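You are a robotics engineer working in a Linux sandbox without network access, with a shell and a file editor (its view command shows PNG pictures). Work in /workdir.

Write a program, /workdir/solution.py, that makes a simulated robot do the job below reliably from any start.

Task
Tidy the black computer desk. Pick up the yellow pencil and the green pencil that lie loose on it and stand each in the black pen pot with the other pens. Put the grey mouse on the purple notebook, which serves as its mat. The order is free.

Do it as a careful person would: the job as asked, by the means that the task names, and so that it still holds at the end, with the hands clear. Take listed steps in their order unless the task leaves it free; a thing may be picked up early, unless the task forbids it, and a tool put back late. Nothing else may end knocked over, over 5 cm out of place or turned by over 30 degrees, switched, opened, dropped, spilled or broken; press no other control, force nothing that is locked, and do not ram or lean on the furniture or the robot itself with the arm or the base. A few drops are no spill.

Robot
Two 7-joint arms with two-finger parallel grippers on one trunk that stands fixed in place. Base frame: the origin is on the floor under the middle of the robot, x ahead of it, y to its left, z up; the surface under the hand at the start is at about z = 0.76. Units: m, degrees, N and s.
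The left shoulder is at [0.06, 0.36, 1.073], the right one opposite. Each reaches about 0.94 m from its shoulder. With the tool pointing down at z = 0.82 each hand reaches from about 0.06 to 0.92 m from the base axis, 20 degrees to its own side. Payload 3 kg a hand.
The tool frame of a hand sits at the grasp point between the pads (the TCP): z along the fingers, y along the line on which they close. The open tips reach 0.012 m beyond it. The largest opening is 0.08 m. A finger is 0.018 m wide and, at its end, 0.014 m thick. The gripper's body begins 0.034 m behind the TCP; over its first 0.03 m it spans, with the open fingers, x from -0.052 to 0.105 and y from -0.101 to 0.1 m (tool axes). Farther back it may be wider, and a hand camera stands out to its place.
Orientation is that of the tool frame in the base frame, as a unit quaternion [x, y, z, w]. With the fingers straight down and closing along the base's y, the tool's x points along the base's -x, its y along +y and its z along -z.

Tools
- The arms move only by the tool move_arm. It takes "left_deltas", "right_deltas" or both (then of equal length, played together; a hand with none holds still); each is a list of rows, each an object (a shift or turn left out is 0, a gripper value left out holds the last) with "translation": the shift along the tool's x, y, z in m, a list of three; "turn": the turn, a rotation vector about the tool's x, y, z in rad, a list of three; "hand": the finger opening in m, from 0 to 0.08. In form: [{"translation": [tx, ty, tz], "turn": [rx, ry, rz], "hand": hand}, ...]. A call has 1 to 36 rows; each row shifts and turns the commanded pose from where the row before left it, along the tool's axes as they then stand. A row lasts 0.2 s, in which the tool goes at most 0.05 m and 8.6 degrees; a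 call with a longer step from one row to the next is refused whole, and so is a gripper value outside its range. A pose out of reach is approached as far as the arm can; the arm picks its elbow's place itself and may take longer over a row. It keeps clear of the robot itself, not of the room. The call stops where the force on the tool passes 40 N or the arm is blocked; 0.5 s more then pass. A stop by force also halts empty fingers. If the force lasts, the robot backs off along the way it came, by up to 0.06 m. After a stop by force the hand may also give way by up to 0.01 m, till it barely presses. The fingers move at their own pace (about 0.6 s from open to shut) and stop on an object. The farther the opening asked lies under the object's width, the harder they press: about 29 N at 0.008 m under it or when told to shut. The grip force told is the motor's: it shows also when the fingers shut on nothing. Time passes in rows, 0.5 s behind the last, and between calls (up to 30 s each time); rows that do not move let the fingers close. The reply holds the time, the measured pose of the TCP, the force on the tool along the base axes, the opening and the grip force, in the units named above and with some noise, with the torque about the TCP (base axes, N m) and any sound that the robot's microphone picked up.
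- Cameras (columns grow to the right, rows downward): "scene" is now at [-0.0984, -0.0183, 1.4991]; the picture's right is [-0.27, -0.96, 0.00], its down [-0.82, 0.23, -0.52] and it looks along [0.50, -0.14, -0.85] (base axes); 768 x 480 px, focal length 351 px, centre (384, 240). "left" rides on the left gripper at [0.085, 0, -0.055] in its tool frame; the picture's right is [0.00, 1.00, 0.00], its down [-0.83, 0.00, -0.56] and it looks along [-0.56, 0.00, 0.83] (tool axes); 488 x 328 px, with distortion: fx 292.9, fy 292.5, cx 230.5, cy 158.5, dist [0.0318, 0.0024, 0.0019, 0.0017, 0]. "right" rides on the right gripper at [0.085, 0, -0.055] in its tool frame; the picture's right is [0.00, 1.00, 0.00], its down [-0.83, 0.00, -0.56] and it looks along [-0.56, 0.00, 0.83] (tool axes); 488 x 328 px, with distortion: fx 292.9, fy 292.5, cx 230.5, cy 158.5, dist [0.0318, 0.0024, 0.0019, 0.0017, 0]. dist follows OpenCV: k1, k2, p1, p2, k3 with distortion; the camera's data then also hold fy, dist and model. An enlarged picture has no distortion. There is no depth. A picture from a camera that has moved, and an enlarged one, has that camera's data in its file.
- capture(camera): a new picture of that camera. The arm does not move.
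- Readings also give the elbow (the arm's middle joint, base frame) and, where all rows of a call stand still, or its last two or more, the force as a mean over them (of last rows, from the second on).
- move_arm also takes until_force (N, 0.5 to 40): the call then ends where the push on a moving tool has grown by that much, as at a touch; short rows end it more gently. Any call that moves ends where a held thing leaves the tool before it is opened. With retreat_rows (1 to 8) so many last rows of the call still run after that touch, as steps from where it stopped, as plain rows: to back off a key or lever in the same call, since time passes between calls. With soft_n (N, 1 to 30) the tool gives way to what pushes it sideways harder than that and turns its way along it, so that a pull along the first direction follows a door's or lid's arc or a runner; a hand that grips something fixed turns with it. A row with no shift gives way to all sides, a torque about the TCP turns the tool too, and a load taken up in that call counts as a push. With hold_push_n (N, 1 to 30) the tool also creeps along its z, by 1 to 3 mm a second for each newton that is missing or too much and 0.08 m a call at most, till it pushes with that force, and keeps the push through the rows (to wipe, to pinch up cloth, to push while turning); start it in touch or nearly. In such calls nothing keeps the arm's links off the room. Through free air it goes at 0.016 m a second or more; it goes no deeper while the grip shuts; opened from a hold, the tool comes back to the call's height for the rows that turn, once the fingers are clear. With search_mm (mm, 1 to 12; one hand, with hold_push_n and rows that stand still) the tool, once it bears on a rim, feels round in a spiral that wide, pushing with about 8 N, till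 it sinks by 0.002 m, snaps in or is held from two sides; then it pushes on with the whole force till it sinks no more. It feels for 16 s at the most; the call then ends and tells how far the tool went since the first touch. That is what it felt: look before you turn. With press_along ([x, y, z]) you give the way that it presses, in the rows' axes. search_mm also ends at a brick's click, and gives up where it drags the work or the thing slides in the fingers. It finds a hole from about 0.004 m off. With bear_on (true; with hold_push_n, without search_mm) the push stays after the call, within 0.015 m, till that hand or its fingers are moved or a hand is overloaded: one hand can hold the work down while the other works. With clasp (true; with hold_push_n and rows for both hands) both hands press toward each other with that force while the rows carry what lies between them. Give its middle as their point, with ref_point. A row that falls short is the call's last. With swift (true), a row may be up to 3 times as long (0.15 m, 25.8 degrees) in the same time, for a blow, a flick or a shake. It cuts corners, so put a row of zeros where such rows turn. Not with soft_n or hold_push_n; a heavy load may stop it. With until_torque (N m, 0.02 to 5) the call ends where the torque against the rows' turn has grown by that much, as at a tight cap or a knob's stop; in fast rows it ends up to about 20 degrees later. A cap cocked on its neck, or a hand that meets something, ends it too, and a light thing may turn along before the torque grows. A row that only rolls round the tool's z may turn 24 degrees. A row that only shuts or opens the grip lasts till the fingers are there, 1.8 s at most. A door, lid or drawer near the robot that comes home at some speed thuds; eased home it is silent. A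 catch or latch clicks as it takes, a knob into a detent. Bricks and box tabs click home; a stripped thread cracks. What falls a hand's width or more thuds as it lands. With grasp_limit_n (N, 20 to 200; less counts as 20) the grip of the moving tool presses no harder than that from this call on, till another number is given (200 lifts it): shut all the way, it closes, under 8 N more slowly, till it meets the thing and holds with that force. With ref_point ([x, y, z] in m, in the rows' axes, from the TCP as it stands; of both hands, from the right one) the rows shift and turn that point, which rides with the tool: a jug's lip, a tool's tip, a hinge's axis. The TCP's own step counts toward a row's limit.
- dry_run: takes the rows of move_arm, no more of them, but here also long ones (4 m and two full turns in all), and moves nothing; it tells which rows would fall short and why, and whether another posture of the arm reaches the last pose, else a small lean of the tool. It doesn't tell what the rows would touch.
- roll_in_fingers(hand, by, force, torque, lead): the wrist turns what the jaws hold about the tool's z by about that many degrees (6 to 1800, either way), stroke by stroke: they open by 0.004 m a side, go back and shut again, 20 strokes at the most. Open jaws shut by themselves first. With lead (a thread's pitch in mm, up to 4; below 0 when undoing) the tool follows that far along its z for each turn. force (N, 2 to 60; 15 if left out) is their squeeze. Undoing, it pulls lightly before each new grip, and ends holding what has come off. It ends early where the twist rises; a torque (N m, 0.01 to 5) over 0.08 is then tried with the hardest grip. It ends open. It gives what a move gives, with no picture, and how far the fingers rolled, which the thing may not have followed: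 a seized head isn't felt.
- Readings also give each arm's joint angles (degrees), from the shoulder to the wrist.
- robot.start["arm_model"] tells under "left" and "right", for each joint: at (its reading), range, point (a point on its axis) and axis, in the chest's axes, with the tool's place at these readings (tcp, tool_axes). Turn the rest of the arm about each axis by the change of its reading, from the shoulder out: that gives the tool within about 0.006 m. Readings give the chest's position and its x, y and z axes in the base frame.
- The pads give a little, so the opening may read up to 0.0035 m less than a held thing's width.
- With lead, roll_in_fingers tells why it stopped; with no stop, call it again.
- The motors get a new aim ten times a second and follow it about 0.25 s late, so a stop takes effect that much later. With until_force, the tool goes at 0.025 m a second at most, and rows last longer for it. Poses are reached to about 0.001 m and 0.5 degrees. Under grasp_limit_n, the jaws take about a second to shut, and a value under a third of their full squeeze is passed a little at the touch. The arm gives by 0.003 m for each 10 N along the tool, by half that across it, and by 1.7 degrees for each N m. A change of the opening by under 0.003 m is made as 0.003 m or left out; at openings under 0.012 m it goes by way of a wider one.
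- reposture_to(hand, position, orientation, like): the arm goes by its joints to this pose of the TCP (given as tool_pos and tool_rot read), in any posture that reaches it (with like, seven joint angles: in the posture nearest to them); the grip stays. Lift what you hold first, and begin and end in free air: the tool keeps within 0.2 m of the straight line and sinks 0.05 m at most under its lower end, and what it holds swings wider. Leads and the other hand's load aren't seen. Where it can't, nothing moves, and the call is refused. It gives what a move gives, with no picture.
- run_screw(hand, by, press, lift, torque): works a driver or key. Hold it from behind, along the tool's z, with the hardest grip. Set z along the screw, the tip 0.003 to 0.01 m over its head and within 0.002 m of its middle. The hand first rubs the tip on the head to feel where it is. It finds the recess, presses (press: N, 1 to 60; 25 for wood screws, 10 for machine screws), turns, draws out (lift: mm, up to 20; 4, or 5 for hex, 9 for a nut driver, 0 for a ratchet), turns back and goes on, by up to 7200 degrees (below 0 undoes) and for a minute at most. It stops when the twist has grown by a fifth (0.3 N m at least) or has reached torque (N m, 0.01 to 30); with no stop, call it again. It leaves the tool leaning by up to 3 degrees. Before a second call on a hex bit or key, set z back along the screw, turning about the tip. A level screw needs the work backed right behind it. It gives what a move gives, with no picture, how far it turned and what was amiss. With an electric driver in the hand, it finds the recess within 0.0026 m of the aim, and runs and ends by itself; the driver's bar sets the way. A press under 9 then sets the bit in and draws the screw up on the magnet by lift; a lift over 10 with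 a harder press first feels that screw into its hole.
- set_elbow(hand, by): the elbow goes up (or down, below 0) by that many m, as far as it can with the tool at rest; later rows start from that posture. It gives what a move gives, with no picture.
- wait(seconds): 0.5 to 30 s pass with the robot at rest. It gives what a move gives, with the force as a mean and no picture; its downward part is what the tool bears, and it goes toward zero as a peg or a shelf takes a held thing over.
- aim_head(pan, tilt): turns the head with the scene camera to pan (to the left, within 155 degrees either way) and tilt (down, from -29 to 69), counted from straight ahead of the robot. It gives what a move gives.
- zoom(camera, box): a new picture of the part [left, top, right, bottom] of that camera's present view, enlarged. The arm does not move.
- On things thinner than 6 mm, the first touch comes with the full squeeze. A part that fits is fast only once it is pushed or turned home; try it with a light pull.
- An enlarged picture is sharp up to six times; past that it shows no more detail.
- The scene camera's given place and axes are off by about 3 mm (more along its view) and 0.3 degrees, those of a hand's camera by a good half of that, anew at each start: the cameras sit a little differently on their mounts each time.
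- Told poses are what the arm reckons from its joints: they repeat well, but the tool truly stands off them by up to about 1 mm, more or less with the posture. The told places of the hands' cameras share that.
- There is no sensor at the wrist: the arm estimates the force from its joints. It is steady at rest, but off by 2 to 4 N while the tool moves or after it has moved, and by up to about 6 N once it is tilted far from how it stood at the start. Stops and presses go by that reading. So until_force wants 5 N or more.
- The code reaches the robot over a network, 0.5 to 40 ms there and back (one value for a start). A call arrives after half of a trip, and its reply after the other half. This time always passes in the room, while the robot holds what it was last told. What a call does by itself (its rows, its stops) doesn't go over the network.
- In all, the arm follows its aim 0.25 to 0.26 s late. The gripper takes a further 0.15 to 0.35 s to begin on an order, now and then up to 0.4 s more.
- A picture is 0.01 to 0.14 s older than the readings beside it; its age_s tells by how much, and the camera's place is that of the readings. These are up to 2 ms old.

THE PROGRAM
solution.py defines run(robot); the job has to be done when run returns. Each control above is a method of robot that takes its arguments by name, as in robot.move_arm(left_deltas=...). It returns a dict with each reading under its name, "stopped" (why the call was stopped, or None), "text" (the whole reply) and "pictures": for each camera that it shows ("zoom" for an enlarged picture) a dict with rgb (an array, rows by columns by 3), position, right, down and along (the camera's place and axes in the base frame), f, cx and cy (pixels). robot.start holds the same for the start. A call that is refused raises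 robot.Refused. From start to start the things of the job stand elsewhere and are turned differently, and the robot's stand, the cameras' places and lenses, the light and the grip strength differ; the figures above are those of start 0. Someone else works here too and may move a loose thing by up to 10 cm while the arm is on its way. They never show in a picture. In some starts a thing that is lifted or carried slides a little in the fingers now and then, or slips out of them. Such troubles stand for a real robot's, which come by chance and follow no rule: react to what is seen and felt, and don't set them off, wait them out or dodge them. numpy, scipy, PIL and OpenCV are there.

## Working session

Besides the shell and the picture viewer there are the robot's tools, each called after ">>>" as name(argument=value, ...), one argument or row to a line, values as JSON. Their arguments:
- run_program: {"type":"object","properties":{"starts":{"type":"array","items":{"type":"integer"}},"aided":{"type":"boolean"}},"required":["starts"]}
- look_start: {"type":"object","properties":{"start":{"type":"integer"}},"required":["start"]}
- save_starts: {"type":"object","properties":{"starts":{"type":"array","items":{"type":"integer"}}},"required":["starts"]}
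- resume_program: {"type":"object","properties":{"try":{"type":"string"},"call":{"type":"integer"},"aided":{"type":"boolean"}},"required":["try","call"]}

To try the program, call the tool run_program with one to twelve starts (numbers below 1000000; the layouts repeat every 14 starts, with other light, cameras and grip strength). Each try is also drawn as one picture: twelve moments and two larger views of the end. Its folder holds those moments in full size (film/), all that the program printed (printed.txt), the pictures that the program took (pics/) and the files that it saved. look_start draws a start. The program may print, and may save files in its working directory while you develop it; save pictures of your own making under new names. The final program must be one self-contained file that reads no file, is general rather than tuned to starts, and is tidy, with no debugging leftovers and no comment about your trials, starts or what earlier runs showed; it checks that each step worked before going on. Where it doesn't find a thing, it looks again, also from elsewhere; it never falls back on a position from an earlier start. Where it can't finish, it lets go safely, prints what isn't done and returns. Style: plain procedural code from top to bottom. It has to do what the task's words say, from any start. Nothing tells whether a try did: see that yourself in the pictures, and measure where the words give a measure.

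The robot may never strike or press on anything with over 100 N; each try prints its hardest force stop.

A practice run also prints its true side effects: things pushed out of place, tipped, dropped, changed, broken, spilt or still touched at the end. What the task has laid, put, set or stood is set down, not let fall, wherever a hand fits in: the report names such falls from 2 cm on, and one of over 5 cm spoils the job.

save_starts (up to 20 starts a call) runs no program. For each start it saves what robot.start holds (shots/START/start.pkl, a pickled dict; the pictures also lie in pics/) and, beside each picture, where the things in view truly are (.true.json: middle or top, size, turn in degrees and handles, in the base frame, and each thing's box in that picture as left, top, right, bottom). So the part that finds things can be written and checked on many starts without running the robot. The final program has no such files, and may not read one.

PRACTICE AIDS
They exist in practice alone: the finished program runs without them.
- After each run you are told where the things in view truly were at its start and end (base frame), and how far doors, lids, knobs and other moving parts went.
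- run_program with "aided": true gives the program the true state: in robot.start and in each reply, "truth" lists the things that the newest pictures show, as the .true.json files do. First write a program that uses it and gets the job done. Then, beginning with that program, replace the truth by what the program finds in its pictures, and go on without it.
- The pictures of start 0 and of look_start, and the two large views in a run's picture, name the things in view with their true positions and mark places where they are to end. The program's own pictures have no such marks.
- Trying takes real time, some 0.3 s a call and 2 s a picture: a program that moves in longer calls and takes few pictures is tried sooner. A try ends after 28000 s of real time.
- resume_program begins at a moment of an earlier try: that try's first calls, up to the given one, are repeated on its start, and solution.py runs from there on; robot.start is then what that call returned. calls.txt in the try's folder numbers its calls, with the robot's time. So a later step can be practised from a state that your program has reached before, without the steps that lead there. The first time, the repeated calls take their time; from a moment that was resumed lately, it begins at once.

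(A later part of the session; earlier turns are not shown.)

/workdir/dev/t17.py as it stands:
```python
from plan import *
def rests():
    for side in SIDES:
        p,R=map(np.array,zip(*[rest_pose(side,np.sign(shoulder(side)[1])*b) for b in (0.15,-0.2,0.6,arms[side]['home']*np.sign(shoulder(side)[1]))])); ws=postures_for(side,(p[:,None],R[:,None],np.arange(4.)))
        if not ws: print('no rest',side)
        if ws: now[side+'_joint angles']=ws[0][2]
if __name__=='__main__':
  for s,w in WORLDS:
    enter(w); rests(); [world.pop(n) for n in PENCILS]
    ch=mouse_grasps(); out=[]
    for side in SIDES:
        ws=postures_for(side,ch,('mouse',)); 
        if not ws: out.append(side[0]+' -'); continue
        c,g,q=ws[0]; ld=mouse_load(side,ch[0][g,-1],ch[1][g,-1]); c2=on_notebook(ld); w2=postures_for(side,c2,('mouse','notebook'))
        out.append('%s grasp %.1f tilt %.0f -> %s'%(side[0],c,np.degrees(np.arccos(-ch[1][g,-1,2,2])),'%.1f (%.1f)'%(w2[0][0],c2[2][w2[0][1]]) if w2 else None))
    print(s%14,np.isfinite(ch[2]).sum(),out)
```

```bash
cd /workdir; cat dev/p4_find.py dev/p4b_pot.py
```

```text
# ---------------------------------------------------------------- finding things in pictures

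def prepare(picture, load=None):
    """Add to a picture its colours with the cast taken out, and the part that neither robot nor monitor hides."""
    rgb = blur(picture["rgb"], 0.7)
    _, saturation, value = hsv(rgb)
    grey = (saturation < 0.22) & (value > 0.1) & (value < 0.85)
    cast = np.median(rgb[grey] / rgb[grey].mean(1, keepdims=True), 0) if grey.mean() > 0.05 else 1
    picture["colour"] = rgb / cast
    picture["hsv"] = hsv(picture["colour"])
    picture["light"] = np.log(picture["colour"].mean(2) + 12)
    clear = np.ones(rgb.shape[:2], np.uint8)
    corners = grid(*[[-1, 1]] * 3)
    shapes = [out_of(frame, box_points(-half, half, 0.03)) for frame, half in solids()[:1] if "desk" in world]
    for side in SIDES:
        shapes += [placed(*tool(side), (high + low + corners * (high - low)) / 2)
                   for low, high in hand_boxes(now[side + "_width"])]
        centres, radii = arm_balls(side, joints(side)[None])
        base = [(shoulder(side) - drop * UP, 0.09) for drop in (0, 0.08, 0.16, 0.24)]
        shapes += [centre + radius * unit(grid(*[[-1, 0, 1]] * 3)) for centre, radius in [*zip(centres[0], radii[:-4]), *base]]
    if load:
        shapes.append(placed(*tool(load["side"]), load["points"]))
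    for shape in shapes:
        sight = shape - picture["position"]
        ahead = shape[sight @ picture["along"] > np.maximum(0.35 * norm(sight), 0.011)]
        if len(ahead):
            cv2.fillConvexPoly(clear, cv2.convexHull(project(picture, ahead).astype(np.int32)), 0)
    picture["clear"] = clear.astype(np.float32)
    return picture


def likeness(picture, colour):
    """How much each pixel looks like a colour, from 0 to 1."""
    hue, saturation, value = picture["hsv"]
    if colour == "white":
        return ramp(saturation, 0.25, 0.15) * ramp(value / np.median(value), 1.4, 1.9)
    if colour in ("black", "silver"):
        light = picture["light"]
        glint = ramp(cv2.morphologyEx(light, cv2.MORPH_TOPHAT, np.ones((11, 11))), 0.2, 0.7) * ramp(light - np.median(light), 0, 0.3)
        dark = cv2.morphologyEx(np.minimum(light, np.median(light) + 0.2), cv2.MORPH_BLACKHAT, np.ones((35, 35)))
        return ramp(saturation, 0.5, 0.35) * np.maximum(glint, ramp(dark, 0.25, 0.7) * (colour == "black"))
    middle, width, least = {"yellow pencil": (53, 14, 0.3), "green pencil": (112, 24, 0.2), "purple": (284, 26, 0.1),
                            "red": (2, 16, 0.4), "blue": (219, 15, 0.35)}[colour]
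    return hue_near(hue, middle, width) * ramp(saturation, 0.7 * least, 1.3 * least) * ramp(value, 0.08, 0.16)


def pixel_size(picture, place):
    return norm(place - picture["position"]) / picture["f"]


def desk_map(height, cell, margin=0.05):
    """A grid of points over the desk."""
    half = DESK_SIZE / 2 + margin
    x, y = (np.arange(-h, h, cell) for h in half)
    return out_of(world["desk"], grid(x, y, [height])).reshape(len(x), len(y), 3)


def best_matches(views, points, weights, cell, count, turns):
    """The poses (x, y, yaw) on the desk at which weighted points of a thing gather most from (picture, image) pairs."""
    places, fine = desk_map(points[0, 2] - DESK_Z, cell), desk_map(points[0, 2] - DESK_Z, cell / 2)
    flat = cv2.resize(sum(sample(*view, fine) for view in views), places.shape[1::-1], interpolation=cv2.INTER_AREA)
    reach = int(norm(points[:, :2]).max() / cell) + 2
    scores = []
    for yaw in turns:
        kernel = np.zeros((2 * reach + 1,) * 2, np.float32)
        cells = np.round((points @ turn(UP, yaw).T)[:, :2] / cell).astype(int) + reach
        np.add.at(kernel, tuple(cells.T), weights)
        scores.append(cv2.filter2D(flat, -1, kernel, borderType=cv2.BORDER_CONSTANT))
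    best, which = np.max(scores, 0), np.argmax(scores, 0)
    peaks = np.argwhere((best == ndimage.maximum_filter(best, int(0.04 / cell))) & (best > 0))
    peaks = peaks[np.argsort(-best[tuple(peaks.T)])[:count]]
    return [np.r_[places[i, j, :2], world["desk"]["yaw"] + turns[which[i, j]]] for i, j in peaks]


def level(points, height):
    return np.c_[points, np.full(len(points), DESK_Z + height)]


def as_thing(pose, floor=0.0):
    return {"at": np.r_[pose[:2], DESK_Z + floor], "yaw": pose[2]}


def pose_of(thing):
    return np.r_[thing["at"][:2], thing["yaw"]]


def floor_at(place):
    """How high above the desk a thing at this place lies."""
    for name, top in (("notebook", SIZE["notebook"][2]), ("keyboard", 0.022)):
        if name in world and box_distance(into(world[name], place)[:2], SIZE[name][:2] / 2) < 0:
            return top
    return 0.0


def find_notebook(*pictures, guess=None):
    """The notebook: a purple oblong. A guess is kept to unless the pictures speak against it."""
    half, top = SIZE["notebook"][:2] / 2, SIZE["notebook"][2]
    views = []
    for picture in pictures:
        purple, glare = likeness(picture, "purple"), ramp(picture["hsv"][2], 0.55, 0.75)
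        views.append((picture, blur((purple - (1 - purple) * (1 - glare)) * picture["clear"], 1.5)))
    inside = grid(np.linspace(-0.95, 0.95, 20), np.linspace(-0.95, 0.95, 15)) * half
    edge, normals = outline(half, 16)
    points = level(np.vstack([inside, edge - 0.003 * normals, edge + 0.003 * normals]), top)
    weights = np.r_[np.ones(len(inside)), np.full(len(edge), 1.5), np.full(len(edge), -1.5)]
    weights /= np.abs(weights).sum()

    def fit(pose):
        return np.clip(sum(sample(*view, posed(pose, points)) for view in views), -1, 1) @ weights

    for pose in best_matches(views, points, weights, 0.006, 1, np.radians(np.arange(0, 180, 5))):
        pose, score = refine(fit, pose, [0.005, 0.005, 0.05])
        log("notebook fit", round(score, 2), guess and round(fit(pose_of(guess)), 2)); DBGV["n"] = score, guess and fit(pose_of(guess))  #DBG
        if guess and norm(pose[:2] - guess["at"][:2]) < 0.027:
            break
        if score > (max(0.2, fit(pose_of(guess)) + 0.15) if guess else 0.45):
            return as_thing(pose) | {"score": score}
    return guess


def find_keyboard(picture, guess=None):
    """The keyboard: a light frame round a field of keys. With a guess, only that is refined."""
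    half = SIZE["keyboard"][:2] / 2
    edge, normals = outline(half - 0.008, 24)
    edge = edge + 0.008 * normals
    rise = 0.014 + 0.04 * edge[:, 0]
    if guess:
        poses = [pose_of(guess)]
    else:
        scale = pixel_size(picture, world["desk"]["at"])
        detail = blur(np.abs(picture["light"] - blur(picture["light"], 0.004 / scale)).clip(0, 0.2), 0.004 / scale)
        inside = grid(np.linspace(-0.9, 0.9, 8), np.linspace(-0.97, 0.97, 24)) * half
        points = level(np.vstack([inside, edge + 0.018 * normals]), 0.02)
        weights = np.r_[np.ones(len(inside)) / len(inside), -0.7 * np.ones(len(edge)) / len(edge)]
        poses = best_matches([(picture, (detail - 0.03) * picture["clear"])], points, weights, 0.005, 1, np.radians(np.arange(-90, 90, 3)))

    def contrast(pose, reach):
        pairs = posed(pose, np.vstack([level(edge + s * normals, rise) for s in (-reach, reach)])).reshape(pose.shape[:-1] + (2, -1, 3))
        light, clear = sample(picture, picture["light"], pairs), sample(picture, picture["clear"], pairs).min(-2)
        drift = norm(pose[..., :2] - guess["at"][:2]) if guess else 0
        return np.sum(np.clip((light[..., 0, :] - light[..., 1, :]) / 0.4, -0.3, 1) * clear, -1) / len(edge) - 50 * drift ** 2

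    for pose in poses:
        near = pose + grid(np.arange(-0.015, 0.016, 0.003), np.arange(-0.015, 0.016, 0.003), np.arange(-0.04, 0.05, 0.02))
        pose = near[np.argmax(contrast(near, 0.003))]
        pose, score = refine(lambda x: contrast(x, 0.002), pose, [0.002, 0.002, 0.01])
        if score > (0.05 if guess else 0.5):
            return as_thing(pose) | {"score": score}
    return None


def mouse_shell():
    """Points on the mouse in its own frame (x to its front), ring by ring."""
    x = np.array([-0.056, -0.052, -0.046, -0.034, -0.02, -0.005, 0.032, 0.044, 0.051, 0.056])
    y = np.array([0.002, 0.015, 0.023, 0.030, 0.0315, 0.0305, 0.027, 0.023, 0.016, 0.002])
    x, y = np.r_[x, x], np.r_[y, -y]
    return np.vstack([np.c_[long * x + shift, wide * y, z - fall * x] for long, wide, shift, z, fall in MOUSE_RINGS])


def hull_outline(points):
    """Evenly spaced places round the hull of points in a plane, and the outward normals there."""
    hull = cv2.convexHull(points.astype(np.float32), clockwise=False)[:, 0].astype(float)
    sides = np.roll(hull, -1, 0) - hull
    run = np.r_[0, np.cumsum(norm(sides))]
    stations = np.arange(64) / 64 * run[-1]
    index = np.searchsorted(run[:-1], stations, "right") - 1
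    along = unit(sides[index])
    return hull[index] + along * (stations - run[index])[:, None], along[:, ::-1] * [1, -1]


def mouse_edge(picture, image, mouse, reach):
    """The step in an image across the outline of a mouse, the step along it, and where that outline shows."""
    edge, normals = hull_outline(project(picture, out_of(mouse, mouse_shell())))
    normals = normals * reach / pixel_size(picture, mouse["at"])
    pairs = edge + np.array([-normals, normals, normals[:, ::-1] * [1, -1], normals[:, ::-1] * [-1, 1]])
    values = pick(image, pairs)
    return values[0] - values[1], values[2] - values[3], pick(picture["clear"], pairs[:2]).min(0)


def find_mouse(picture):
    """The mouse: a smooth grey oval with a dark wheel."""
    grey = picture["light"] - 1.2 * ramp(picture["hsv"][1], 0.12, 0.3)

    def fit(mouse, reach):
        across, _, clear = mouse_edge(picture, grey, mouse, reach)
        return np.mean(np.tanh(across / 0.3) * clear)

    def looks(mouse):
        """Credit for a dark wheel, less what the shell lacks in evenness."""
        shell = sample(picture, grey, out_of(mouse, grid(np.linspace(-0.04, 0, 9), np.linspace(-0.014, 0.014, 7), [0.034])))
        wheel = sample(picture, picture["light"], out_of(mouse, grid(np.linspace(0.022, 0.036, 5), [-0.002, 0, 0.002], [0.03])))
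        return 0.3 * np.clip(np.median(shell) - np.percentile(wheel, 20), 0, 0.6) - 2 * max(np.std(shell) - 0.12, 0)

    edge, normals = hull_outline(mouse_shell()[:, :2])
    points = level(np.vstack([edge * 0.8, edge * 0.5, edge + 0.008 * normals, edge + 0.014 * normals]), 0.022)
    relative = np.clip(grey - np.median(picture["light"]), -0.2, 0.9) * picture["clear"]
    matches = best_matches([(picture, relative)], points, np.repeat([1, -1], 2 * len(edge)), 0.004, 4, np.radians(np.arange(0, 180, 10)))
    best = {"score": 0.66}
    for pose in [match + [0, 0, flip] for match in matches for flip in (0, np.pi)]:
        for reach in (0.006, 0.002):
            floor = floor_at(as_thing(pose)["at"])
            pose, score = refine(lambda x: fit(as_thing(x, floor), reach), pose, [reach, reach, 25 * reach])
        mouse = as_thing(pose, floor)
        best = max(best, mouse | {"score": score + looks(mouse)}, key=lambda found: found["score"])
    return best if "at" in best else None


def mouse_still_there(picture):
    """Whether a close picture shows the mouse's outline, light on dark or dark on glare, where it was last seen."""
    mouse, scores = world["mouse"], []
    steps = np.linspace(-0.004, 0.004, 5)
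    for change in grid(steps, steps, [-0.05, 0, 0.05]):
        across, along, clear = mouse_edge(picture, picture["light"], as_thing(pose_of(mouse) + change, mouse["at"][2] - DESK_Z), 0.0015)
        across = np.abs(ndimage.uniform_filter1d(across, 5, mode="wrap"))
        along = ndimage.uniform_filter1d(np.abs(along), 3, mode="wrap")
        scores.append(np.sum(np.maximum(across - along, 0) / (across + along + 0.05) * clear) / max(clear.sum(), 24))
    log("mouse there", round(max(scores), 2)); DBGV["m"] = max(scores)  #DBG
    return max(scores) > 0.42


def paint_of(picture, name):
    """How much of a pencil's colour each pixel holds; a blurred picture spreads this but keeps its sum."""
    return likeness(picture, name) * np.ptp(picture["colour"], axis=2) * picture["clear"]


def trace_pencil(picture, name, a, b):
    """Follow a pencil's paint near the line from a to b. Gives its first and last place and its share of the way."""
    paint = paint_of(picture, name)
    for _ in range(3):
        axis = unit(b - a)
        across = unit(np.cross(axis, (a + b) / 2 - picture["position"]))
        s = np.arange(-0.06, norm(b - a) + 0.06, 0.0005)
        t = np.linspace(-0.011, 0.011, 45)
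        strip = sample(picture, paint, a + s[:, None, None] * axis + t[:, None] * across)
        amount = strip.sum(1)
        usual = np.percentile(amount[(s > 0) & (s < norm(b - a))], 80)
        on = (amount > 0.35 * usual) & (amount < 1.8 * usual) & (strip.max(1) > 12)
        labels, count = ndimage.label(ndimage.binary_closing(ndimage.binary_opening(on, np.ones(6)), np.ones(50)))
        if not count:
            return None
        on &= labels == 1 + np.argmax(np.bincount(labels)[1:])
        line = np.polyfit(s[on], strip[on] @ t / amount[on], 1, w=np.minimum(amount[on], usual) ** 2)
        a, b = (a + end * axis + np.polyval(line, end) * across for end in s[on][[0, -1]])
    narrow = np.median(amount[on] / strip[on].max(1)) * (t[1] - t[0]) < 0.013
    return (a, b, np.sum(on) * 0.0005 / max(norm(b - a), 1e-3)) if narrow else None


def find_paint(picture, name):
    """Where a pencil's paint begins and ends, the eraser's side first, as if it lay on the desk."""
    along = np.linspace(-0.066, 0.066, 45)
    points = level(grid(along, [0, -0.011, 0.011]), PENCIL_TOP)
    weights = np.tile([1, -0.7, -0.7], len(along)) / len(along)
    paint = likeness(picture, name) * picture["clear"]
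    for pose in best_matches([(picture, paint)], points, weights, 0.003, 3, np.radians(np.arange(0, 180, 3))):
        found = trace_pencil(picture, name, *posed(pose, level(np.array([[-0.069, 0], [0.069, 0]]), PENCIL_TOP)))
        if not found or not 0.11 < norm(found[1] - found[0]) < 0.175 or found[2] < 0.7:
            continue
        ends = np.array(found[:2])
        beyond = ends[:, None] + (ends - ends[::-1])[:, None] * np.linspace(0.09, 0.155, 6)[:, None]
        colour = sample(picture, picture["colour"], beyond)
        pink = np.mean(1.4 * colour[..., 0] - colour[..., 1], 1)
        return ends if pink[0] > pink[1] else ends[::-1]
    return None


def as_pencil(paint):
    """A pencil from the ends of its paint."""
    middle = paint.mean(0) - (PENCIL_TOP - PENCIL_RADIUS) * UP
    return {"ends": middle + np.outer([0, PENCIL_LENGTH] - PAINT.mean(), unit(paint[1] - paint[0])), "paint": paint}


def track_pencil(picture, name, near):
    """A pencil's ends from a close view of one of them, or None if it no longer lies where it was seen."""
    ends = world[name]["ends"]
    top = (PENCIL_TOP - PENCIL_RADIUS) * UP
    paint = (ends[0] + np.outer(PAINT, unit(ends[1] - ends[0])) + top)[[near, 1 - near]]
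    found = trace_pencil(picture, name, *paint)
    if not found or norm(found[1] - found[0]) < 0.04 or norm(found[0] - paint[0]) > 0.012:
        return None
    along = unit(found[1] - found[0]) * (-1 if near else 1)
    if along @ unit(ends[1] - ends[0]) < 0.99:
        return None
    return found[0] - top + np.outer([0, PENCIL_LENGTH] - PAINT[near], along)


def held_pencil(pictures, load):
    """The near and far end of a held pencil in tool axes, or None.

    The hand's own pictures show its long edges as a fan of lines; where these meet is the way that it points.
    """
    place, rotation = tool(load["side"])
    eye, axes = pictures[0]["position"], CAMERA_AXES @ rotation.T
    rows, columns, middle = np.linspace(-0.33, 0.33, 110)[:, None], np.linspace(-0.11, 0.11, 265), -0.17
    paints = [likeness(picture, load["name"]) for picture in pictures]
    edges = [norm(cv2.Sobel(blur(np.sqrt(picture["colour"]), 1), cv2.CV_32F, 1, 0, ksize=1)) * cv2.dilate(blur(paint, 2), np.ones((1, 11)))
             for picture, paint in zip(pictures, paints)]

    def gather(images, points):
        return np.max([sample(picture, image, points) for picture, image in zip(pictures, images)], 0)

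    def sharpness(x):
        fan = np.stack(np.broadcast_arrays(columns * (1 - x[0] * rows) + x[1] * rows, rows + middle, 1.0), -1)
        strip = gather(edges, eye + 0.1 * fan @ axes)
        return np.sum(np.mean(strip / (strip.mean(1, keepdims=True) + 0.01), 0) ** 2)

    tries = grid(np.arange(-1.6, 0.9, 0.08), [-0.012, 0, 0.012])
    (taper, slope), _ = refine(sharpness, max(tries, key=sharpness), [0.04, 0.005])
    along = -unit(np.array([slope, 1 + taper * middle, taper]) @ CAMERA_AXES)
    steps = np.arange(-0.025, 0.08, 0.0005)
    facing = unit(np.cross(along, np.cross(CAMERA_AT - load["grip"], along)))
    line = load["grip"] + 0.003 * facing + steps[:, None] * along
    on = np.median(gather(paints, placed(place, rotation, line[:, None] + grid([0], [-0.0015, 0, 0.0015], [0]))), 1) > 0.4
    on = ndimage.binary_closing(ndimage.binary_opening(on, np.ones(4)), np.ones(16))
    if on.sum() < 50:
        return None
    bare = (PAINT[0], PENCIL_LENGTH - PAINT[1])[load["near"]]
    return load["grip"] + np.outer(steps[on][0] - bare + np.array([0, PENCIL_LENGTH]), along)


# ---------------------------------------------------------------- the pot and what stands in it

def ring_score(picture, centres):
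    """How clearly the pot's rim and foot show in a picture, for these places of its middle."""
    radial = heading(np.arange(72) * np.pi / 36)
    tangent = np.cross(UP, radial)
    total = 0
    for radius, z, weight in ((POT_RADIUS, POT_RIM - 0.001, 1), (POT_RADIUS - 0.003, POT_RIM, 0.7), (POT_RADIUS, DESK_Z + 0.002, 0.4)):
        ring = centres[..., None, :] * [1, 1, 0] + radius * radial + z * UP
        across, along = (sample(picture, picture["light"], ring + step) - sample(picture, picture["light"], ring - step)
                         for step in (0.001 * radial, 0.001 * tangent))
        across = np.abs(ndimage.uniform_filter1d(across, 3, mode="wrap"))
        along = ndimage.uniform_filter1d(np.abs(along), 3, mode="wrap")
        edge = np.maximum(across - 1.5 * along, 0) / (across + along + 0.03)
        total = total + weight * np.mean(edge * sample(picture, picture["clear"], ring), -1)
    return total


def find_pot(picture, guess, reach):
    """The pot's middle within reach of a guess, or None."""
    centres = guess + disc(reach, 0.002)
    scores = ring_score(picture, centres)
    rough = centres[np.argmax(scores)]
    rival = scores[norm(centres - rough) > 0.014].max()
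    centres = rough + disc(0.003, 0.0005)
    scores = ring_score(picture, centres)
    log("ring", rough.round(4), round(scores.max(), 2), round(rival, 2))  #DBG
    return centres[np.argmax(scores)] if scores.max() > max(0.42, rival + 0.1) else None


def reconcile(pictures, centres):
    """The pot's middle and the camera's shift on its mount that best explain where each picture shows the pot."""
    rows = [np.c_[np.zeros((3, 2)), 0.35 * np.eye(3)]]
    for picture, centre in zip(pictures, centres):
        sight = centre + 0.07 * UP - picture["position"]
        rows.append(np.c_[np.eye(2), (np.outer(sight, UP) / sight[2] - np.eye(3))[:2] @ camera_axes(picture).T])
    answer = np.linalg.lstsq(np.vstack(rows), np.r_[0, 0, 0, np.ravel(np.array(centres)[:, :2])], rcond=None)[0]
    return np.r_[answer[:2], DESK_Z], answer[2:]


def spot_pot(picture):
    """Roughly where the pot is, by the red of its pens, or None."""
    places = desk_map(0, 0.01, 0)
    red = likeness(picture, "red")
    scale = pixel_size(picture, world["desk"]["at"])
    column = places[:, :, None] + np.linspace(0.01, 0.135, 8)[:, None] * UP
    scores = np.sqrt(sample(picture, blur(red, 0.015 / scale), column)).mean(-1)
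    return places[np.unravel_index(np.argmax(scores), scores.shape)] if scores.max() > 0.15 else None


def disc(radius, cell):
    """A grid of level offsets within a radius."""
    steps = np.arange(-int(radius / cell), int(radius / cell) + 1) * cell
    points = grid(steps, steps, [0])
    return points[norm(points) <= radius]


def fit_stick(pictures, colour, others):
    """The foot and the top of the pen or pencil of a colour that stands in the pot, and how clearly it shows."""
    length, radius, first, cap = STICKS[colour]
    centre = world["pot"]["at"] * [1, 1, 0]
    shares = np.linspace(first, 0.9, 10)
    views = []
    for picture in pictures:
        size = radius / pixel_size(picture, centre + (POT_RIM + 0.02) * UP)
        free = picture["clear"].copy()
        for other, (foot, top) in others.items():
            ends = project(picture, np.array([foot, top])).astype(int).tolist()
            cv2.line(free, *ends, 0, int(2 * size * STICKS[other][1] / radius))
        body = likeness(picture, colour) * free
        top = likeness(picture, cap) * free if cap else 0 * body
        spot = size * (0.5 if cap == "red" else 0.3)
        views.append((picture, blur(body, 0.4 * size) - 0.7 * blur(body, 1.6 * size),
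                      np.sqrt(np.maximum(blur(top, spot) - blur(top, 3 * spot), 0))))

    def ends_of(x):
        foot = centre + np.stack([x[..., 0], x[..., 1], np.full(x.shape[:-1], POT_FLOOR)], -1)
        rim = centre + np.stack([x[..., 2], x[..., 3], np.full(x.shape[:-1], POT_RIM)], -1)
        return foot, foot + length * unit(rim - foot)

    def score(x):
        foot, top = ends_of(x)
        line = foot[..., None, :] + shares[:, None] * (top - foot)[..., None, :]
        outside = np.maximum(norm(x.reshape(x.shape[:-1] + (2, 2))) - POT_BORE + radius - 0.003, 0).sum(-1)
        return np.mean([sample(picture, body, line) @ (shares / shares.sum()) + 0.6 * sample(picture, cap, top)
                        for picture, body, cap in views], 0) - 30 * outside

    feet, rims = (disc(POT_BORE - radius + 0.002, cell)[:, :2] for cell in (0.007, 0.003))
    tries = np.c_[np.repeat(feet, len(rims), 0), np.tile(rims, (len(feet), 1))]
    best, value = refine(score, tries[np.argmax(score(tries))], [0.004, 0.004, 0.002, 0.002])
    return np.array(ends_of(best)), value
```

```bash
cd /workdir; cat dev/p6_survey.py dev/p6b_carry.py dev/p8_mouse.py dev/p9_run.py dev/dbg.py dev/dbg_run.py; ls; ls runs | tail -30
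```

```text
# ---------------------------------------------------------------- the survey

def middle_of(name):
    return world[name]["ends"].mean(0) if name in PENCILS else world[name]["at"]


def on_desk(place, margin):
    return box_distance(into(world["desk"], place)[..., :2], DESK_SIZE / 2) < margin


def notice(picture, name):
    """Look for a thing in a picture and note where it is. Returns whether it was seen."""
    if name in PENCILS:
        paint = find_paint(picture, name)
        found = None if paint is None else as_pencil(paint)
    elif name == "pot":
        rough = spot_pot(picture)
        centre = None if rough is None else find_pot(picture, rough, 0.08)
        found = None if centre is None else {"at": centre}
    else:
        found = {"mouse": find_mouse, "notebook": find_notebook, "keyboard": find_keyboard}[name](picture)
    if found:
        world[name] = found
    seen(name, found)  #DBG
    return bool(found)


def search(robot, name, load=None):
    """Look all over the desk for a thing, from above with the hands."""
    last = middle_of(name) if name in world else world["desk"]["at"]
    spots = out_of(world["desk"], grid([-0.1], [-0.28, 0, 0.28], [0]))
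    for spot in spots[np.argsort(norm(spots - last))]:
        for side in [load["side"]] if load else nearest_side(spot):
            if make_room(robot, side) and look_down(robot, side, spot, 0.42, load):
                if notice(capture(robot, side, load), name):
                    return True
                break
    return False


def desk_views(robot):
    """Pictures that may show the screen: by the head as it stands and turned about, then by a hand from high up."""
    picture = capture(robot, "scene")
    yield picture
    for turned in (0.6, -0.6, 1.2, -1.2):
        yield face(robot, 0.7 * heading(yaw_of(picture["along"]) + turned) + 0.9 * UP)
    spot = world["gaze"]["at"]
    side = nearest_side(spot)[0]
    for turned in (-1, 1, -2, 2, 0):
        outward = heading(yaw_of(spot - shoulder(side)) + turned)
        eyes = spot + np.outer([0.24, 0.18, 0.12], outward) + 0.68 * UP
        if go_to(robot, side, view_poses(spot - 0.1 * outward + 0.1 * UP, eyes, np.arange(3.0), None)) is not None:
            yield capture(robot, side)


def find_the_desk(robot):
    view = robot.start["pictures"]["scene"]
    world["gaze"] = {"at": at_height(view, np.add(view["position"], view["along"]), DESK_Z)}
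    for side in SIDES:
        draw_back(robot, side)
    for picture in desk_views(robot):
        desk = find_desk(picture)
        if desk:
            world["desk"] = desk
            return True
    return False


def survey(robot):
    """Find the desk and the things on it."""
    if not find_the_desk(robot):
        return False
    rest_both(robot)
    picture = face(robot, world["desk"]["at"])
    world["desk"] = find_desk(picture) or world["desk"]
    picture = prepare(picture)
    for name in SIZE:
        notice(picture, name)
    for y in (-0.2, 0.2):
        half = enlarge(robot, "scene", out_of(world["desk"], grid([-0.3, 0.3], [y - 0.25, y + 0.25], [0])))
        for name in ("pot", "mouse") + PENCILS:
            if name not in world:
                notice(half, name)
    for name in ("pot", "keyboard", "notebook", "mouse") + PENCILS:
        if name not in world:
            search(robot, name)
    return True


def locate(robot, side, name, load=None):
    """Look closely at a thing where it was last seen, then from elsewhere and farther round. Returns the picture, or None."""
    blind = []
    for distance in (0.28, 0.42, 0.28, 0.28, None, 0.28, 0.28):
        before = middle_of(name)
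        if distance is None:
            if not search(robot, name, load) or not make_room(robot, side):
                break
            continue
        aslant = distance < 0.3 and blind and look_aslant(robot, side, before, distance, 0.4, blind, load)
        if aslant or look_down(robot, side, before, distance, load):
            picture = capture(robot, side, load)
            if not notice(picture, name):
                blind.append(picture["position"])
            elif distance < 0.3 and norm(middle_of(name) - before) < 0.08:
                return picture
    return None


def study_pot(robot, side, load=None):
    """Look at the pot from several sides, and note where it is and how everything stands in it."""
    pictures, centres = [], []
    for _ in range(6):
        target = world["pot"]["at"] + 0.11 * UP
        if pictures:
            there = look_aslant(robot, side, target, 0.27, 0.55, [picture["position"] for picture in pictures], load)
        else:
            there = look_down(robot, side, target, 0.27, load)
        if not there:
            break
        picture = enlarge(robot, side, surroundings(world["pot"]["at"], 0.06, 0.19), load)
        centre = find_pot(picture, world["pot"]["at"], 0.03)
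        if centre is None or pictures and norm(centre - centres[0]) > 0.012:
            pictures, centres = [], []
            if not notice(capture(robot, side, load), "pot") and not search(robot, "pot", load):
                break
            continue
        world["pot"]["at"] = centre
        pictures.append(picture)
        centres.append(centre)
        if len(pictures) == 4:
            break
    if len(pictures) < 2:
        return False
    centre, error = reconcile(pictures, centres)
    if side not in mounts:
        mounts[side] = error
    world["pot"] = {"at": centre, "sticks": {}, "side": side}
    pictures = [dict(picture, position=picture["position"] + centre - own) for picture, own in zip(pictures, centres)]
    for colour in STICKS:
        if colour not in names(load):
            ends, score = fit_stick(pictures, colour, world["pot"]["sticks"])
            seen(colour, {"ends": ends, "score": score})  #DBG
            if score > 0.12:
                world["pot"]["sticks"][colour] = ends
                world.pop(colour, None)
    seen("pot", world["pot"]); log("mount", side, (error * 1000).round(1))  #DBG
    return True


def pot_has_moved(robot, load):
    """Whether the head's camera shows the pot somewhere else than where it was studied."""
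    centre = world["pot"]["at"]
    picture = enlarge(robot, "scene", surroundings(centre, 0.12, 0.1), load)
    centres = centre + disc(0.11, 0.003)
    scores = ring_score(picture, centres)
    there = scores[norm(centres - centre) < 0.015].max()
    showing = sample(picture, picture["clear"], surroundings(centre, POT_RADIUS, POT_RIM - DESK_Z)[8:]).mean()
    log("pot check", round(there, 2), round(scores.max(), 2), (1000 * (centres[scores.argmax()] - centre)).round(), "clear", showing)  #DBG
    return there < 0.5 * showing and scores.max() > there + 0.15


# ---------------------------------------------------------------- taking up and setting down

def take_up(robot, side, load, opening):
    """Shut the fingers and lift a little. Returns whether the load came along; if not, the hand is open and clear."""
    set_fingers(robot, side, 0)
    log("shut", now[side + "_width"], now[side + "_grip_force"])  #DBG
    if abs(now[side + "_width"] - load["width"]) < 0.003 + 0.1 * load["width"]:
        shift(robot, side, 0.02 * UP, 0.005)
        if holds(side, load):
            return True
    log("missed", load["name"], now[side + "_width"])  #DBG
    set_fingers(robot, side, opening)
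    shift(robot, side, 0.07 * UP)
    return False


def note_left(load):
    """Note a load as lying right under the hand, where it has been set down or lost."""
    place, rotation = tool(load["side"])
    foot, yaw = place + rotation @ load["foot"], yaw_of(rotation @ load["axes"][:, 0])
    thing = as_thing(np.r_[foot[:2], yaw], floor_at(foot))
    if load["name"] in PENCILS:
        thing = {"ends": thing["at"] + PENCIL_RADIUS * UP + np.outer([-0.5, 0.5], PENCIL_LENGTH * heading(yaw))}
    world[load["name"]] = thing


def placings(load, feet, yaws, costs, skip=()):
    """Chains that set a load down level, with its middle over these places."""
    rotations = turn(UP, yaws) @ load["axes"].T
    places = feet - rotations @ load["foot"]
    gap = hand_gap(places, rotations, hand_points(load["width"] + 0.017, load), names(load) + skip)
    return stack(places, rotations, np.where(gap > 0.01, costs + 4 * shortfall(gap, 0.035), np.inf), [0.03 * UP])


def on_free_desk(load, side, goal):
    """Placings on the bare desk, where that arm can take the load up again, best near its goal."""
    feet = desk_map(0, 0.025, -0.06).reshape(-1, 3)
    feet = feet[thing_gap(feet, names(load)) > 0.045]
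    reach = norm((feet - shoulder(side))[:, :2])
    costs = 30 * np.maximum(reach - 0.62, 0) + 20 * np.maximum(0.35 - reach, 0) + 4 * norm(feet - goal)
    yaws = np.arange(12) * np.pi / 6
    feet, costs, yaws = np.repeat(feet, len(yaws), 0), np.repeat(costs, len(yaws)), np.tile(yaws, len(feet))
    points = placed(feet, turn(UP, yaws), (load["points"] - load["foot"]) @ load["axes"])
    return placings(load, feet, yaws, np.where(on_desk(points, -0.03).all(1), costs, np.inf))


def set_down(robot, load):
    """Lower a load from just above its place till it stands, let go and lift the hand off."""
    side = load["side"]
    place, rotation = tool(side)
    foot = place + rotation @ load["foot"]
    place = place - (foot[2] - DESK_Z) * UP
    glide(robot, side, [(place + (floor_at(foot) + 0.018) * UP, rotation)], 0.005, until_force=9)
    for floor in (floor_at(foot), 0):
        if touch_down(robot, side, place + (floor - 0.003) * UP, rotation) > 0.001:
            break
    note_left(load)
    set_fingers(robot, side, min(load["width"] + 0.017, WIDE_OPEN))
    shift(robot, side, 0.07 * UP)


def lay_aside(robot, load, side, goal):
    """Set a load down on the bare desk, for that arm to take on to its goal; failing that, right below."""
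    for near in (middle_of(goal), tool(load["side"])[0]):
        if go_to(robot, load["side"], on_free_desk(load, side, near), load, names(load)) is not None:
            break
    if holds(load["side"], load):
        set_down(robot, load)
    else:
        note_left(load)


# ---------------------------------------------------------------- the mouse

def mouse_grasps(onward=0):
    """Chains for grasps across the mouse's waist, each with a further cost for the way on from it."""
    mouse = world["mouse"]
    flip, along, tilt = grid([0, np.pi], [-0.012, -0.024, 0.002, 0.016], MOUSE_TILTS).T
    rotations = turn(UP, mouse["yaw"] + flip) @ turn([0, 1, 0], tilt) @ np.diag([-1.0, 1.0, -1.0])
    places = out_of(mouse, np.c_[along, 0 * along, 0.017 + 0.003 * np.abs(tilt)])
    gap = hand_gap(places, rotations, hand_points(WIDE_OPEN), ("mouse",))
    costs = 2 * np.abs(tilt) + 60 * np.abs(along + 0.012) + 5 * shortfall(gap, 0.015) + onward
    back = -rotations[..., 2]
    return stack(places, rotations, np.where(gap > -0.002, costs, np.inf), [0.06 * back + 0.05 * UP, 0.06 * back])


def mouse_load(side, place, rotation):
    """The load that a hand has once it shuts on the mouse at this pose."""
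    mouse = world["mouse"]
    return {"name": "mouse", "side": side, "width": SIZE["mouse"][1], "up": rotation[2],
            "points": (out_of(mouse, mouse_shell()[::2]) - place) @ rotation,
            "foot": (mouse["at"] - place) @ rotation, "axes": rotation.T @ turn(UP, mouse["yaw"])}


def pick_mouse(robot, side, onward):
    """Pick the mouse up, after a last look from close by. Returns the load, or None."""
    set_fingers(robot, side, WIDE_OPEN)
    doubted = []
    for _ in range(4):
        if not locate(robot, side, "mouse"):
            return None
        places, rotations, _ = chains = mouse_grasps(onward)
        grasp = go_to(robot, side, chains, skip=("mouse",))
        if grasp is None:
            return None
        place, rotation = places[grasp, -1], rotations[grasp, -1]
        glide(robot, side, [(places[grasp, 1], rotation)], 0.015)
        if mouse_still_there(capture(robot, side)) or any(norm(middle_of("mouse") - at) < 0.008 for at in doubted):
            glide(robot, side, [(place, rotation)], 0.005, until_force=8)
            log("down", (1000 * (tool(side)[0] - place)).round())  #DBG
            if norm(tool(side)[0] - place) < 0.008:
                load = mouse_load(side, *tool(side))
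                return load if take_up(robot, side, load, WIDE_OPEN) else None
        doubted.append(middle_of("mouse"))
        glide(robot, side, [(places[grasp, 1], rotation), (places[grasp, 0], rotation)])
    return None


def margins(poses):
    """How far the mouse lies inside the notebook's edges, at these poses in the notebook's frame."""
    return -box_distance(posed(poses, mouse_shell())[..., :2], SIZE["notebook"][:2] / 2).max(-1)


def on_notebook(load):
    """Placings that leave the mouse wholly on the notebook, best in its middle."""
    notebook = world["notebook"]
    poses = grid(np.linspace(-0.06, 0.06, 7), np.linspace(-0.036, 0.036, 5), np.arange(18) * np.pi / 9)
    poses = poses[margins(poses) > 0.008]
    feet = out_of(notebook, np.c_[poses[:, :2], np.full(len(poses), SIZE["notebook"][2])])
    costs = 50 * norm(poses[:, :2]) + 3 * shortfall(margins(poses), 0.04)
    return placings(load, feet, notebook["yaw"] + poses[:, 2], costs, ("notebook",))


def put_on_notebook(robot, load):
    """Carry the mouse over the notebook, see that this is still there, and set the mouse down. Returns whether it did."""
    for _ in range(3):
        if go_to(robot, load["side"], on_notebook(load), load, ("mouse", "notebook")) is None:
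            break
        before = world["notebook"]
        pictures = capture(robot, load["side"], load), enlarge(robot, "scene", surroundings(before["at"], 0.24), load)
        world["notebook"] = find_notebook(*pictures, guess=before)
        inhand(load); seen("notebook", world["notebook"])  #DBG
        if world["notebook"] is before:
            set_down(robot, load)
            return True
    return False


def mouse_plan():
    """The arm to take the mouse up, each grasp's further cost, the cost of a second trip, and the best arm for that."""
    places, rotations, _ = chains = mouse_grasps()
    skip = ("mouse", "other arm")
    loads = [mouse_load(None, places[i, -1], rotations[i, -1]) for i in range(len(MOUSE_TILTS))]
    puts = {side: [postures_for(side, on_notebook(load), skip + ("notebook",))[:40] for load in loads] for side in SIDES}
    relay, finisher = min((min([ways[0][0] for ways in puts[side] if ways], default=100) + 4, side) for side in SIDES)
    plans = []
    for side in SIDES:
        onward = np.full(len(places), float(relay))
        for _, grasp, q in postures_for(side, chains, skip)[::-1]:
            ways = puts[side][grasp % len(loads)]
            onward[grasp] = min([relay] + [cost + np.abs(goal - q).max() / 80 for cost, _, goal in ways])
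        plans.append((least_cost(side, mouse_grasps(onward), skip), side, onward))
    log("mouse plan", [(round(p[0], 1), p[1], p[2].min().round(1)) for p in plans], round(relay, 1), finisher)  #DBG
    return *min(plans)[1:], relay, finisher


def tidy_mouse(robot):
    """One try at putting the mouse on the notebook, or within easier reach of it."""
    if not all(thing in world or search(robot, thing) for thing in ("mouse", "notebook")):
        return
    rest_both(robot)
    side, onward, relay, finisher = mouse_plan()
    if onward.min() < relay and not locate(robot, side, "notebook"):
        return
    load = pick_mouse(robot, side, onward)
    if not load:
        return
    if least_cost(side, on_notebook(load), ("mouse", "notebook")) < relay and put_on_notebook(robot, load):
        picture = locate(robot, side, "mouse")
        if picture and (notice(picture, "notebook") or locate(robot, side, "notebook")):
            world["mouse"] = (find_mouse(picture) or world["mouse"]) | {"checked": True}
    elif holds(side, load):
        lay_aside(robot, load, finisher, "notebook")
    else:
        note_left(load)


def on_mat():
    """Whether the mouse has been seen lying wholly on the notebook."""
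    if not world.get("mouse", {}).get("checked"):
        return False
    mouse, notebook = world["mouse"], world["notebook"]
    return margins(np.r_[into(notebook, mouse["at"])[:2], mouse["yaw"] - notebook["yaw"]]) > 0.002


# ---------------------------------------------------------------- the job

def run(robot):
    now.update({key: value for key, value in robot.start.items() if key != "pictures"})
    learn_arms(robot.start)
    if not survey(robot):
        print("Nothing is done: the desk was not found.")
        return
    for _ in range(3):
        for name in sorted(2 * PENCILS, reverse=True):
            if not in_pot(name):
                log("=== try", name)  #DBG
                tidy_pencil(robot, name)
        for _ in range(3):
            if not on_mat():
                log("=== try mouse")  #DBG
                tidy_mouse(robot)
    rest_both(robot)
    left = [f"the {name} is not in the pot" for name in PENCILS if not in_pot(name)]
    left += [] if on_mat() else ["the mouse is not on the notebook"]
    print("Not done: " + "; ".join(left) + "." if left else "All done.")
import pickle, time
KEPT=[]; TAG=['']; LOG=[]
def log(*a):
    LOG.append(' '.join(['[%.0f]'%now.get('time',0)]+[str(x) for x in a]))
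def keep(camera,picture):
    KEPT.append({'tag':TAG[0],'camera':camera,'pic':{k:(v if k!='rgb' else cv2.imencode('.png',v)[1]) for k,v in picture.items()},'truth':now.get('truth'),'now':{k:v for k,v in now.items() if k not in('scene','truth','text','arm_model')},'world':pickle.loads(pickle.dumps({k:{a:b for a,b in v.items() if a not in('views',)} for k,v in world.items()}))})
    log('pic',len(KEPT)-1,camera,TAG[0])
def dump():
    pickle.dump(KEPT,open('kept.pkl','wb')); open('log.txt','w').write('\n'.join(LOG)+'\n')
DBGV={}; TRUE={}
def truths(n):
    for t in now.get('truth',[]): TRUE[t['name'],t.get('id',0) if t['name'] not in('pen','pencil') else tuple(t['box'] if 0 else [0])]=t
    return [t for t in now.get('truth',[]) if t['name'] in n]
def seen(name,f):
    if not f: return log('seen',name,None)
    c=f['ends'].mean(0) if 'ends' in f else f['at']
    tn={'pot':('pen pot',),'mouse':('computer mouse',),'notebook':('notebook',),'keyboard':('keyboard',),'white':('marker pen',)}.get(name,('pencil',) if name in PENCILS else ('pen',))
    T=truths(tn); s=''
    if T:
        t=min(T,key=lambda t:norm(c-t['centre'])); y=f['yaw']-np.pi/2 if 'yaw' in f else yaw_of(f['ends'][1]-f['ends'][0]) if 'ends' in f else 0
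        s='err %s yaw %.0f tilt %s'%(((c-t['centre'])*1000).round().astype(int)[:3 if 'ends' in f else 2],(np.degrees(y)-t['yaw']+180)%360-180,t.get('tilt'))
    log('seen',name,c.round(3),round(f.get('score',0),2),s)
def inhand(load):
    T=truths(('pencil',) if load['name'] in PENCILS else ('computer mouse',)); p,R=tool(load['side'])
    if not T: return log('inhand ?',now[load['side']+'_width'])
    t=min(T,key=lambda t:norm(p-t['centre'])); c=(np.array(t['centre'])-p)@R
    log('inhand',load['name'],'true',(c*1000).round(1),'model',(load['points'].mean(0)*1000).round(1),'w',now[load['side']+'_width'],'tilt',t.get('tilt'),'z',t.get('foot_top_z'))
run_job=run
def run(robot):
    import traceback
    try: run_job(robot)
    except Exception: print(traceback.format_exc()[-200:]); log(traceback.format_exc())
    finally: dump()
__pycache__
dev
mont.py
pics
runs
shots
solution.py
start0
tab.py
v
017_start3
018_start3
019_start3
020_start3
021_start1
021_start10
021_start11
021_start12
021_start2
021_start5
021_start8
021_start9
022_start13
023_start13
023_start19
023_start5
024_start28
024_start29
024_start30
024_start31
024_start32
024_start33
024_start34
024_start35
024_start36
024_start37
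024_start38
024_start40
025_start33
026_start32
```

```bash
cd /workdir; cat dev/ev.sh; cat dev/show.py; cat dev/t20.py; cat dev/t28.py; ls runs/026_start32
```

```text
#!/bin/bash
# ev.sh dirs : only the notable events
for d in "$@"; do echo "## $d"; grep '=== try\|follow off\|refused\|lost\|missed\|None$\|Traceback\|Error\|raised\|STOP\|lowered st\|down st\|nudge' $d/log.txt | grep -v 'down None\|notebook fit' | sed 's/np.float64//g; s/pencil//; s/stopped (\(.\)[a-z]* hand): the/\1/' | cut -c1-${W:-110} | awk '{t=$1; $1=""; if($0==p){n++} else {if(n)printf " x%d",n+1; n=0; printf "%s%s%s",(/===/?"\n":" "),t,$0} p=$0} END{print ""}'; done
# show.py rundir cols scale i j k ...  -> v/show.png
from off import *
K=kept(sys.argv[1]); ims=[]
for i in sys.argv[4:]:
    im=bgr(K[int(i)]); cv2.putText(im,'%s %s t=%.0f'%(i,K[int(i)]['camera'],K[int(i)]['now']['time']),(3,14),0,0.5,(0,255,255),1)
    ims.append(cv2.resize(im,(int(im.shape[1]*328/im.shape[0]),328),interpolation=cv2.INTER_AREA))
tile(ims,int(sys.argv[2]),'v/show.png',float(sys.argv[3]))
from off import *
G=load(['p0_head.py','dbg.py','p1_kin.py','p2_move.py','p3_see.py','p4_find.py','p4b_pot.py','p5_look.py','p6_survey.py']); G['log']=lambda *a:0; globals().update(G)
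d=sys.argv[1]; K=kept(d); s=int(d.split('start')[1]); learn_arms(pickle.load(open(f'shots/{s%14}/start.pkl','rb')))
name=sys.argv[2]+' pencil'
ims=[]
for i in map(int,sys.argv[3:]):
    k=K[i]; now.update(k['now']); world.clear(); world.update(k['world']); p=prepare(k['pic'])
    L=likeness(p,name)
    along = np.linspace(-0.066, 0.066, 45)
    points = level(grid(along, [0, -0.011, 0.011]), PENCIL_TOP)
    weights = np.tile([1, -0.7, -0.7], len(along)) / len(along)
    for pose in best_matches([(p, L*p['clear'])], points, weights, 0.003, 3, np.radians(np.arange(0, 180, 3))):
        f=trace_pencil(p, name, *posed(pose, level(np.array([[-0.069, 0], [0.069, 0]]), PENCIL_TOP)))
        print(i,pose.round(3),f and (norm(f[1]-f[0]).round(3),round(f[2],2)))
    h,sa,v=p['hsv']; m=L>0.5; print(' hue',np.percentile(h[m],[5,50,95]).round(),'sat',np.percentile(sa[m],[5,50,95]).round(2), 'clear',p['clear'][m].mean())
    im=bgr(k).copy(); im[...,2]=np.where(p['clear']>0,im[...,2],255); ims+= [im,cv2.cvtColor((L*255).astype(np.uint8),cv2.COLOR_GRAY2BGR)]
tile(ims,4,'v/show.png',0.8)
from t17 import *
import time
d=sys.argv[1]; K=kept(d); s=int(d.split('start')[1]); learn_arms(pickle.load(open(f'shots/{s%14}/start.pkl','rb')))
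name=PENCILS[0]
for i in map(int,sys.argv[2:]):
    k=K[i]; now.update(k['now']); world.clear(); world.update(k['world']); notice(prepare(dict(k['pic'])),name)
    ch,near=pencil_grasps(name); skip=(name,'other arm'); print('pic',i,list(world['pot'].get('sticks',{})))
    for side in SIDES:
        ws=postures_for(side,ch,skip); done=set(); o=[]
        for c,g,q in ws:
            if g//5 in done or len(done)>5: continue
            done.add(g//5); t=time.time(); ld=grasped(side,name,near[g],ch[0][g,-1],ch[1][g,-1]); ins=insertions(ld); t1=time.time()-t; lc=least_cost(side,ins,skip)
            o.append('n%d o%d t%d %.1f+%.1f(min %.1f n%d)'%(g//80,g//20%4,[10,0,20,35][g//5%4],c,lc,ins[2].min(),np.isfinite(ins[2]).sum()))
        print('  ',side,' | '.join(o),'%.2f %.2f'%(t1,time.time()-t))
calls.txt
film
film.png
kept.pkl
log.txt
pics
printed.txt
solution.py
```

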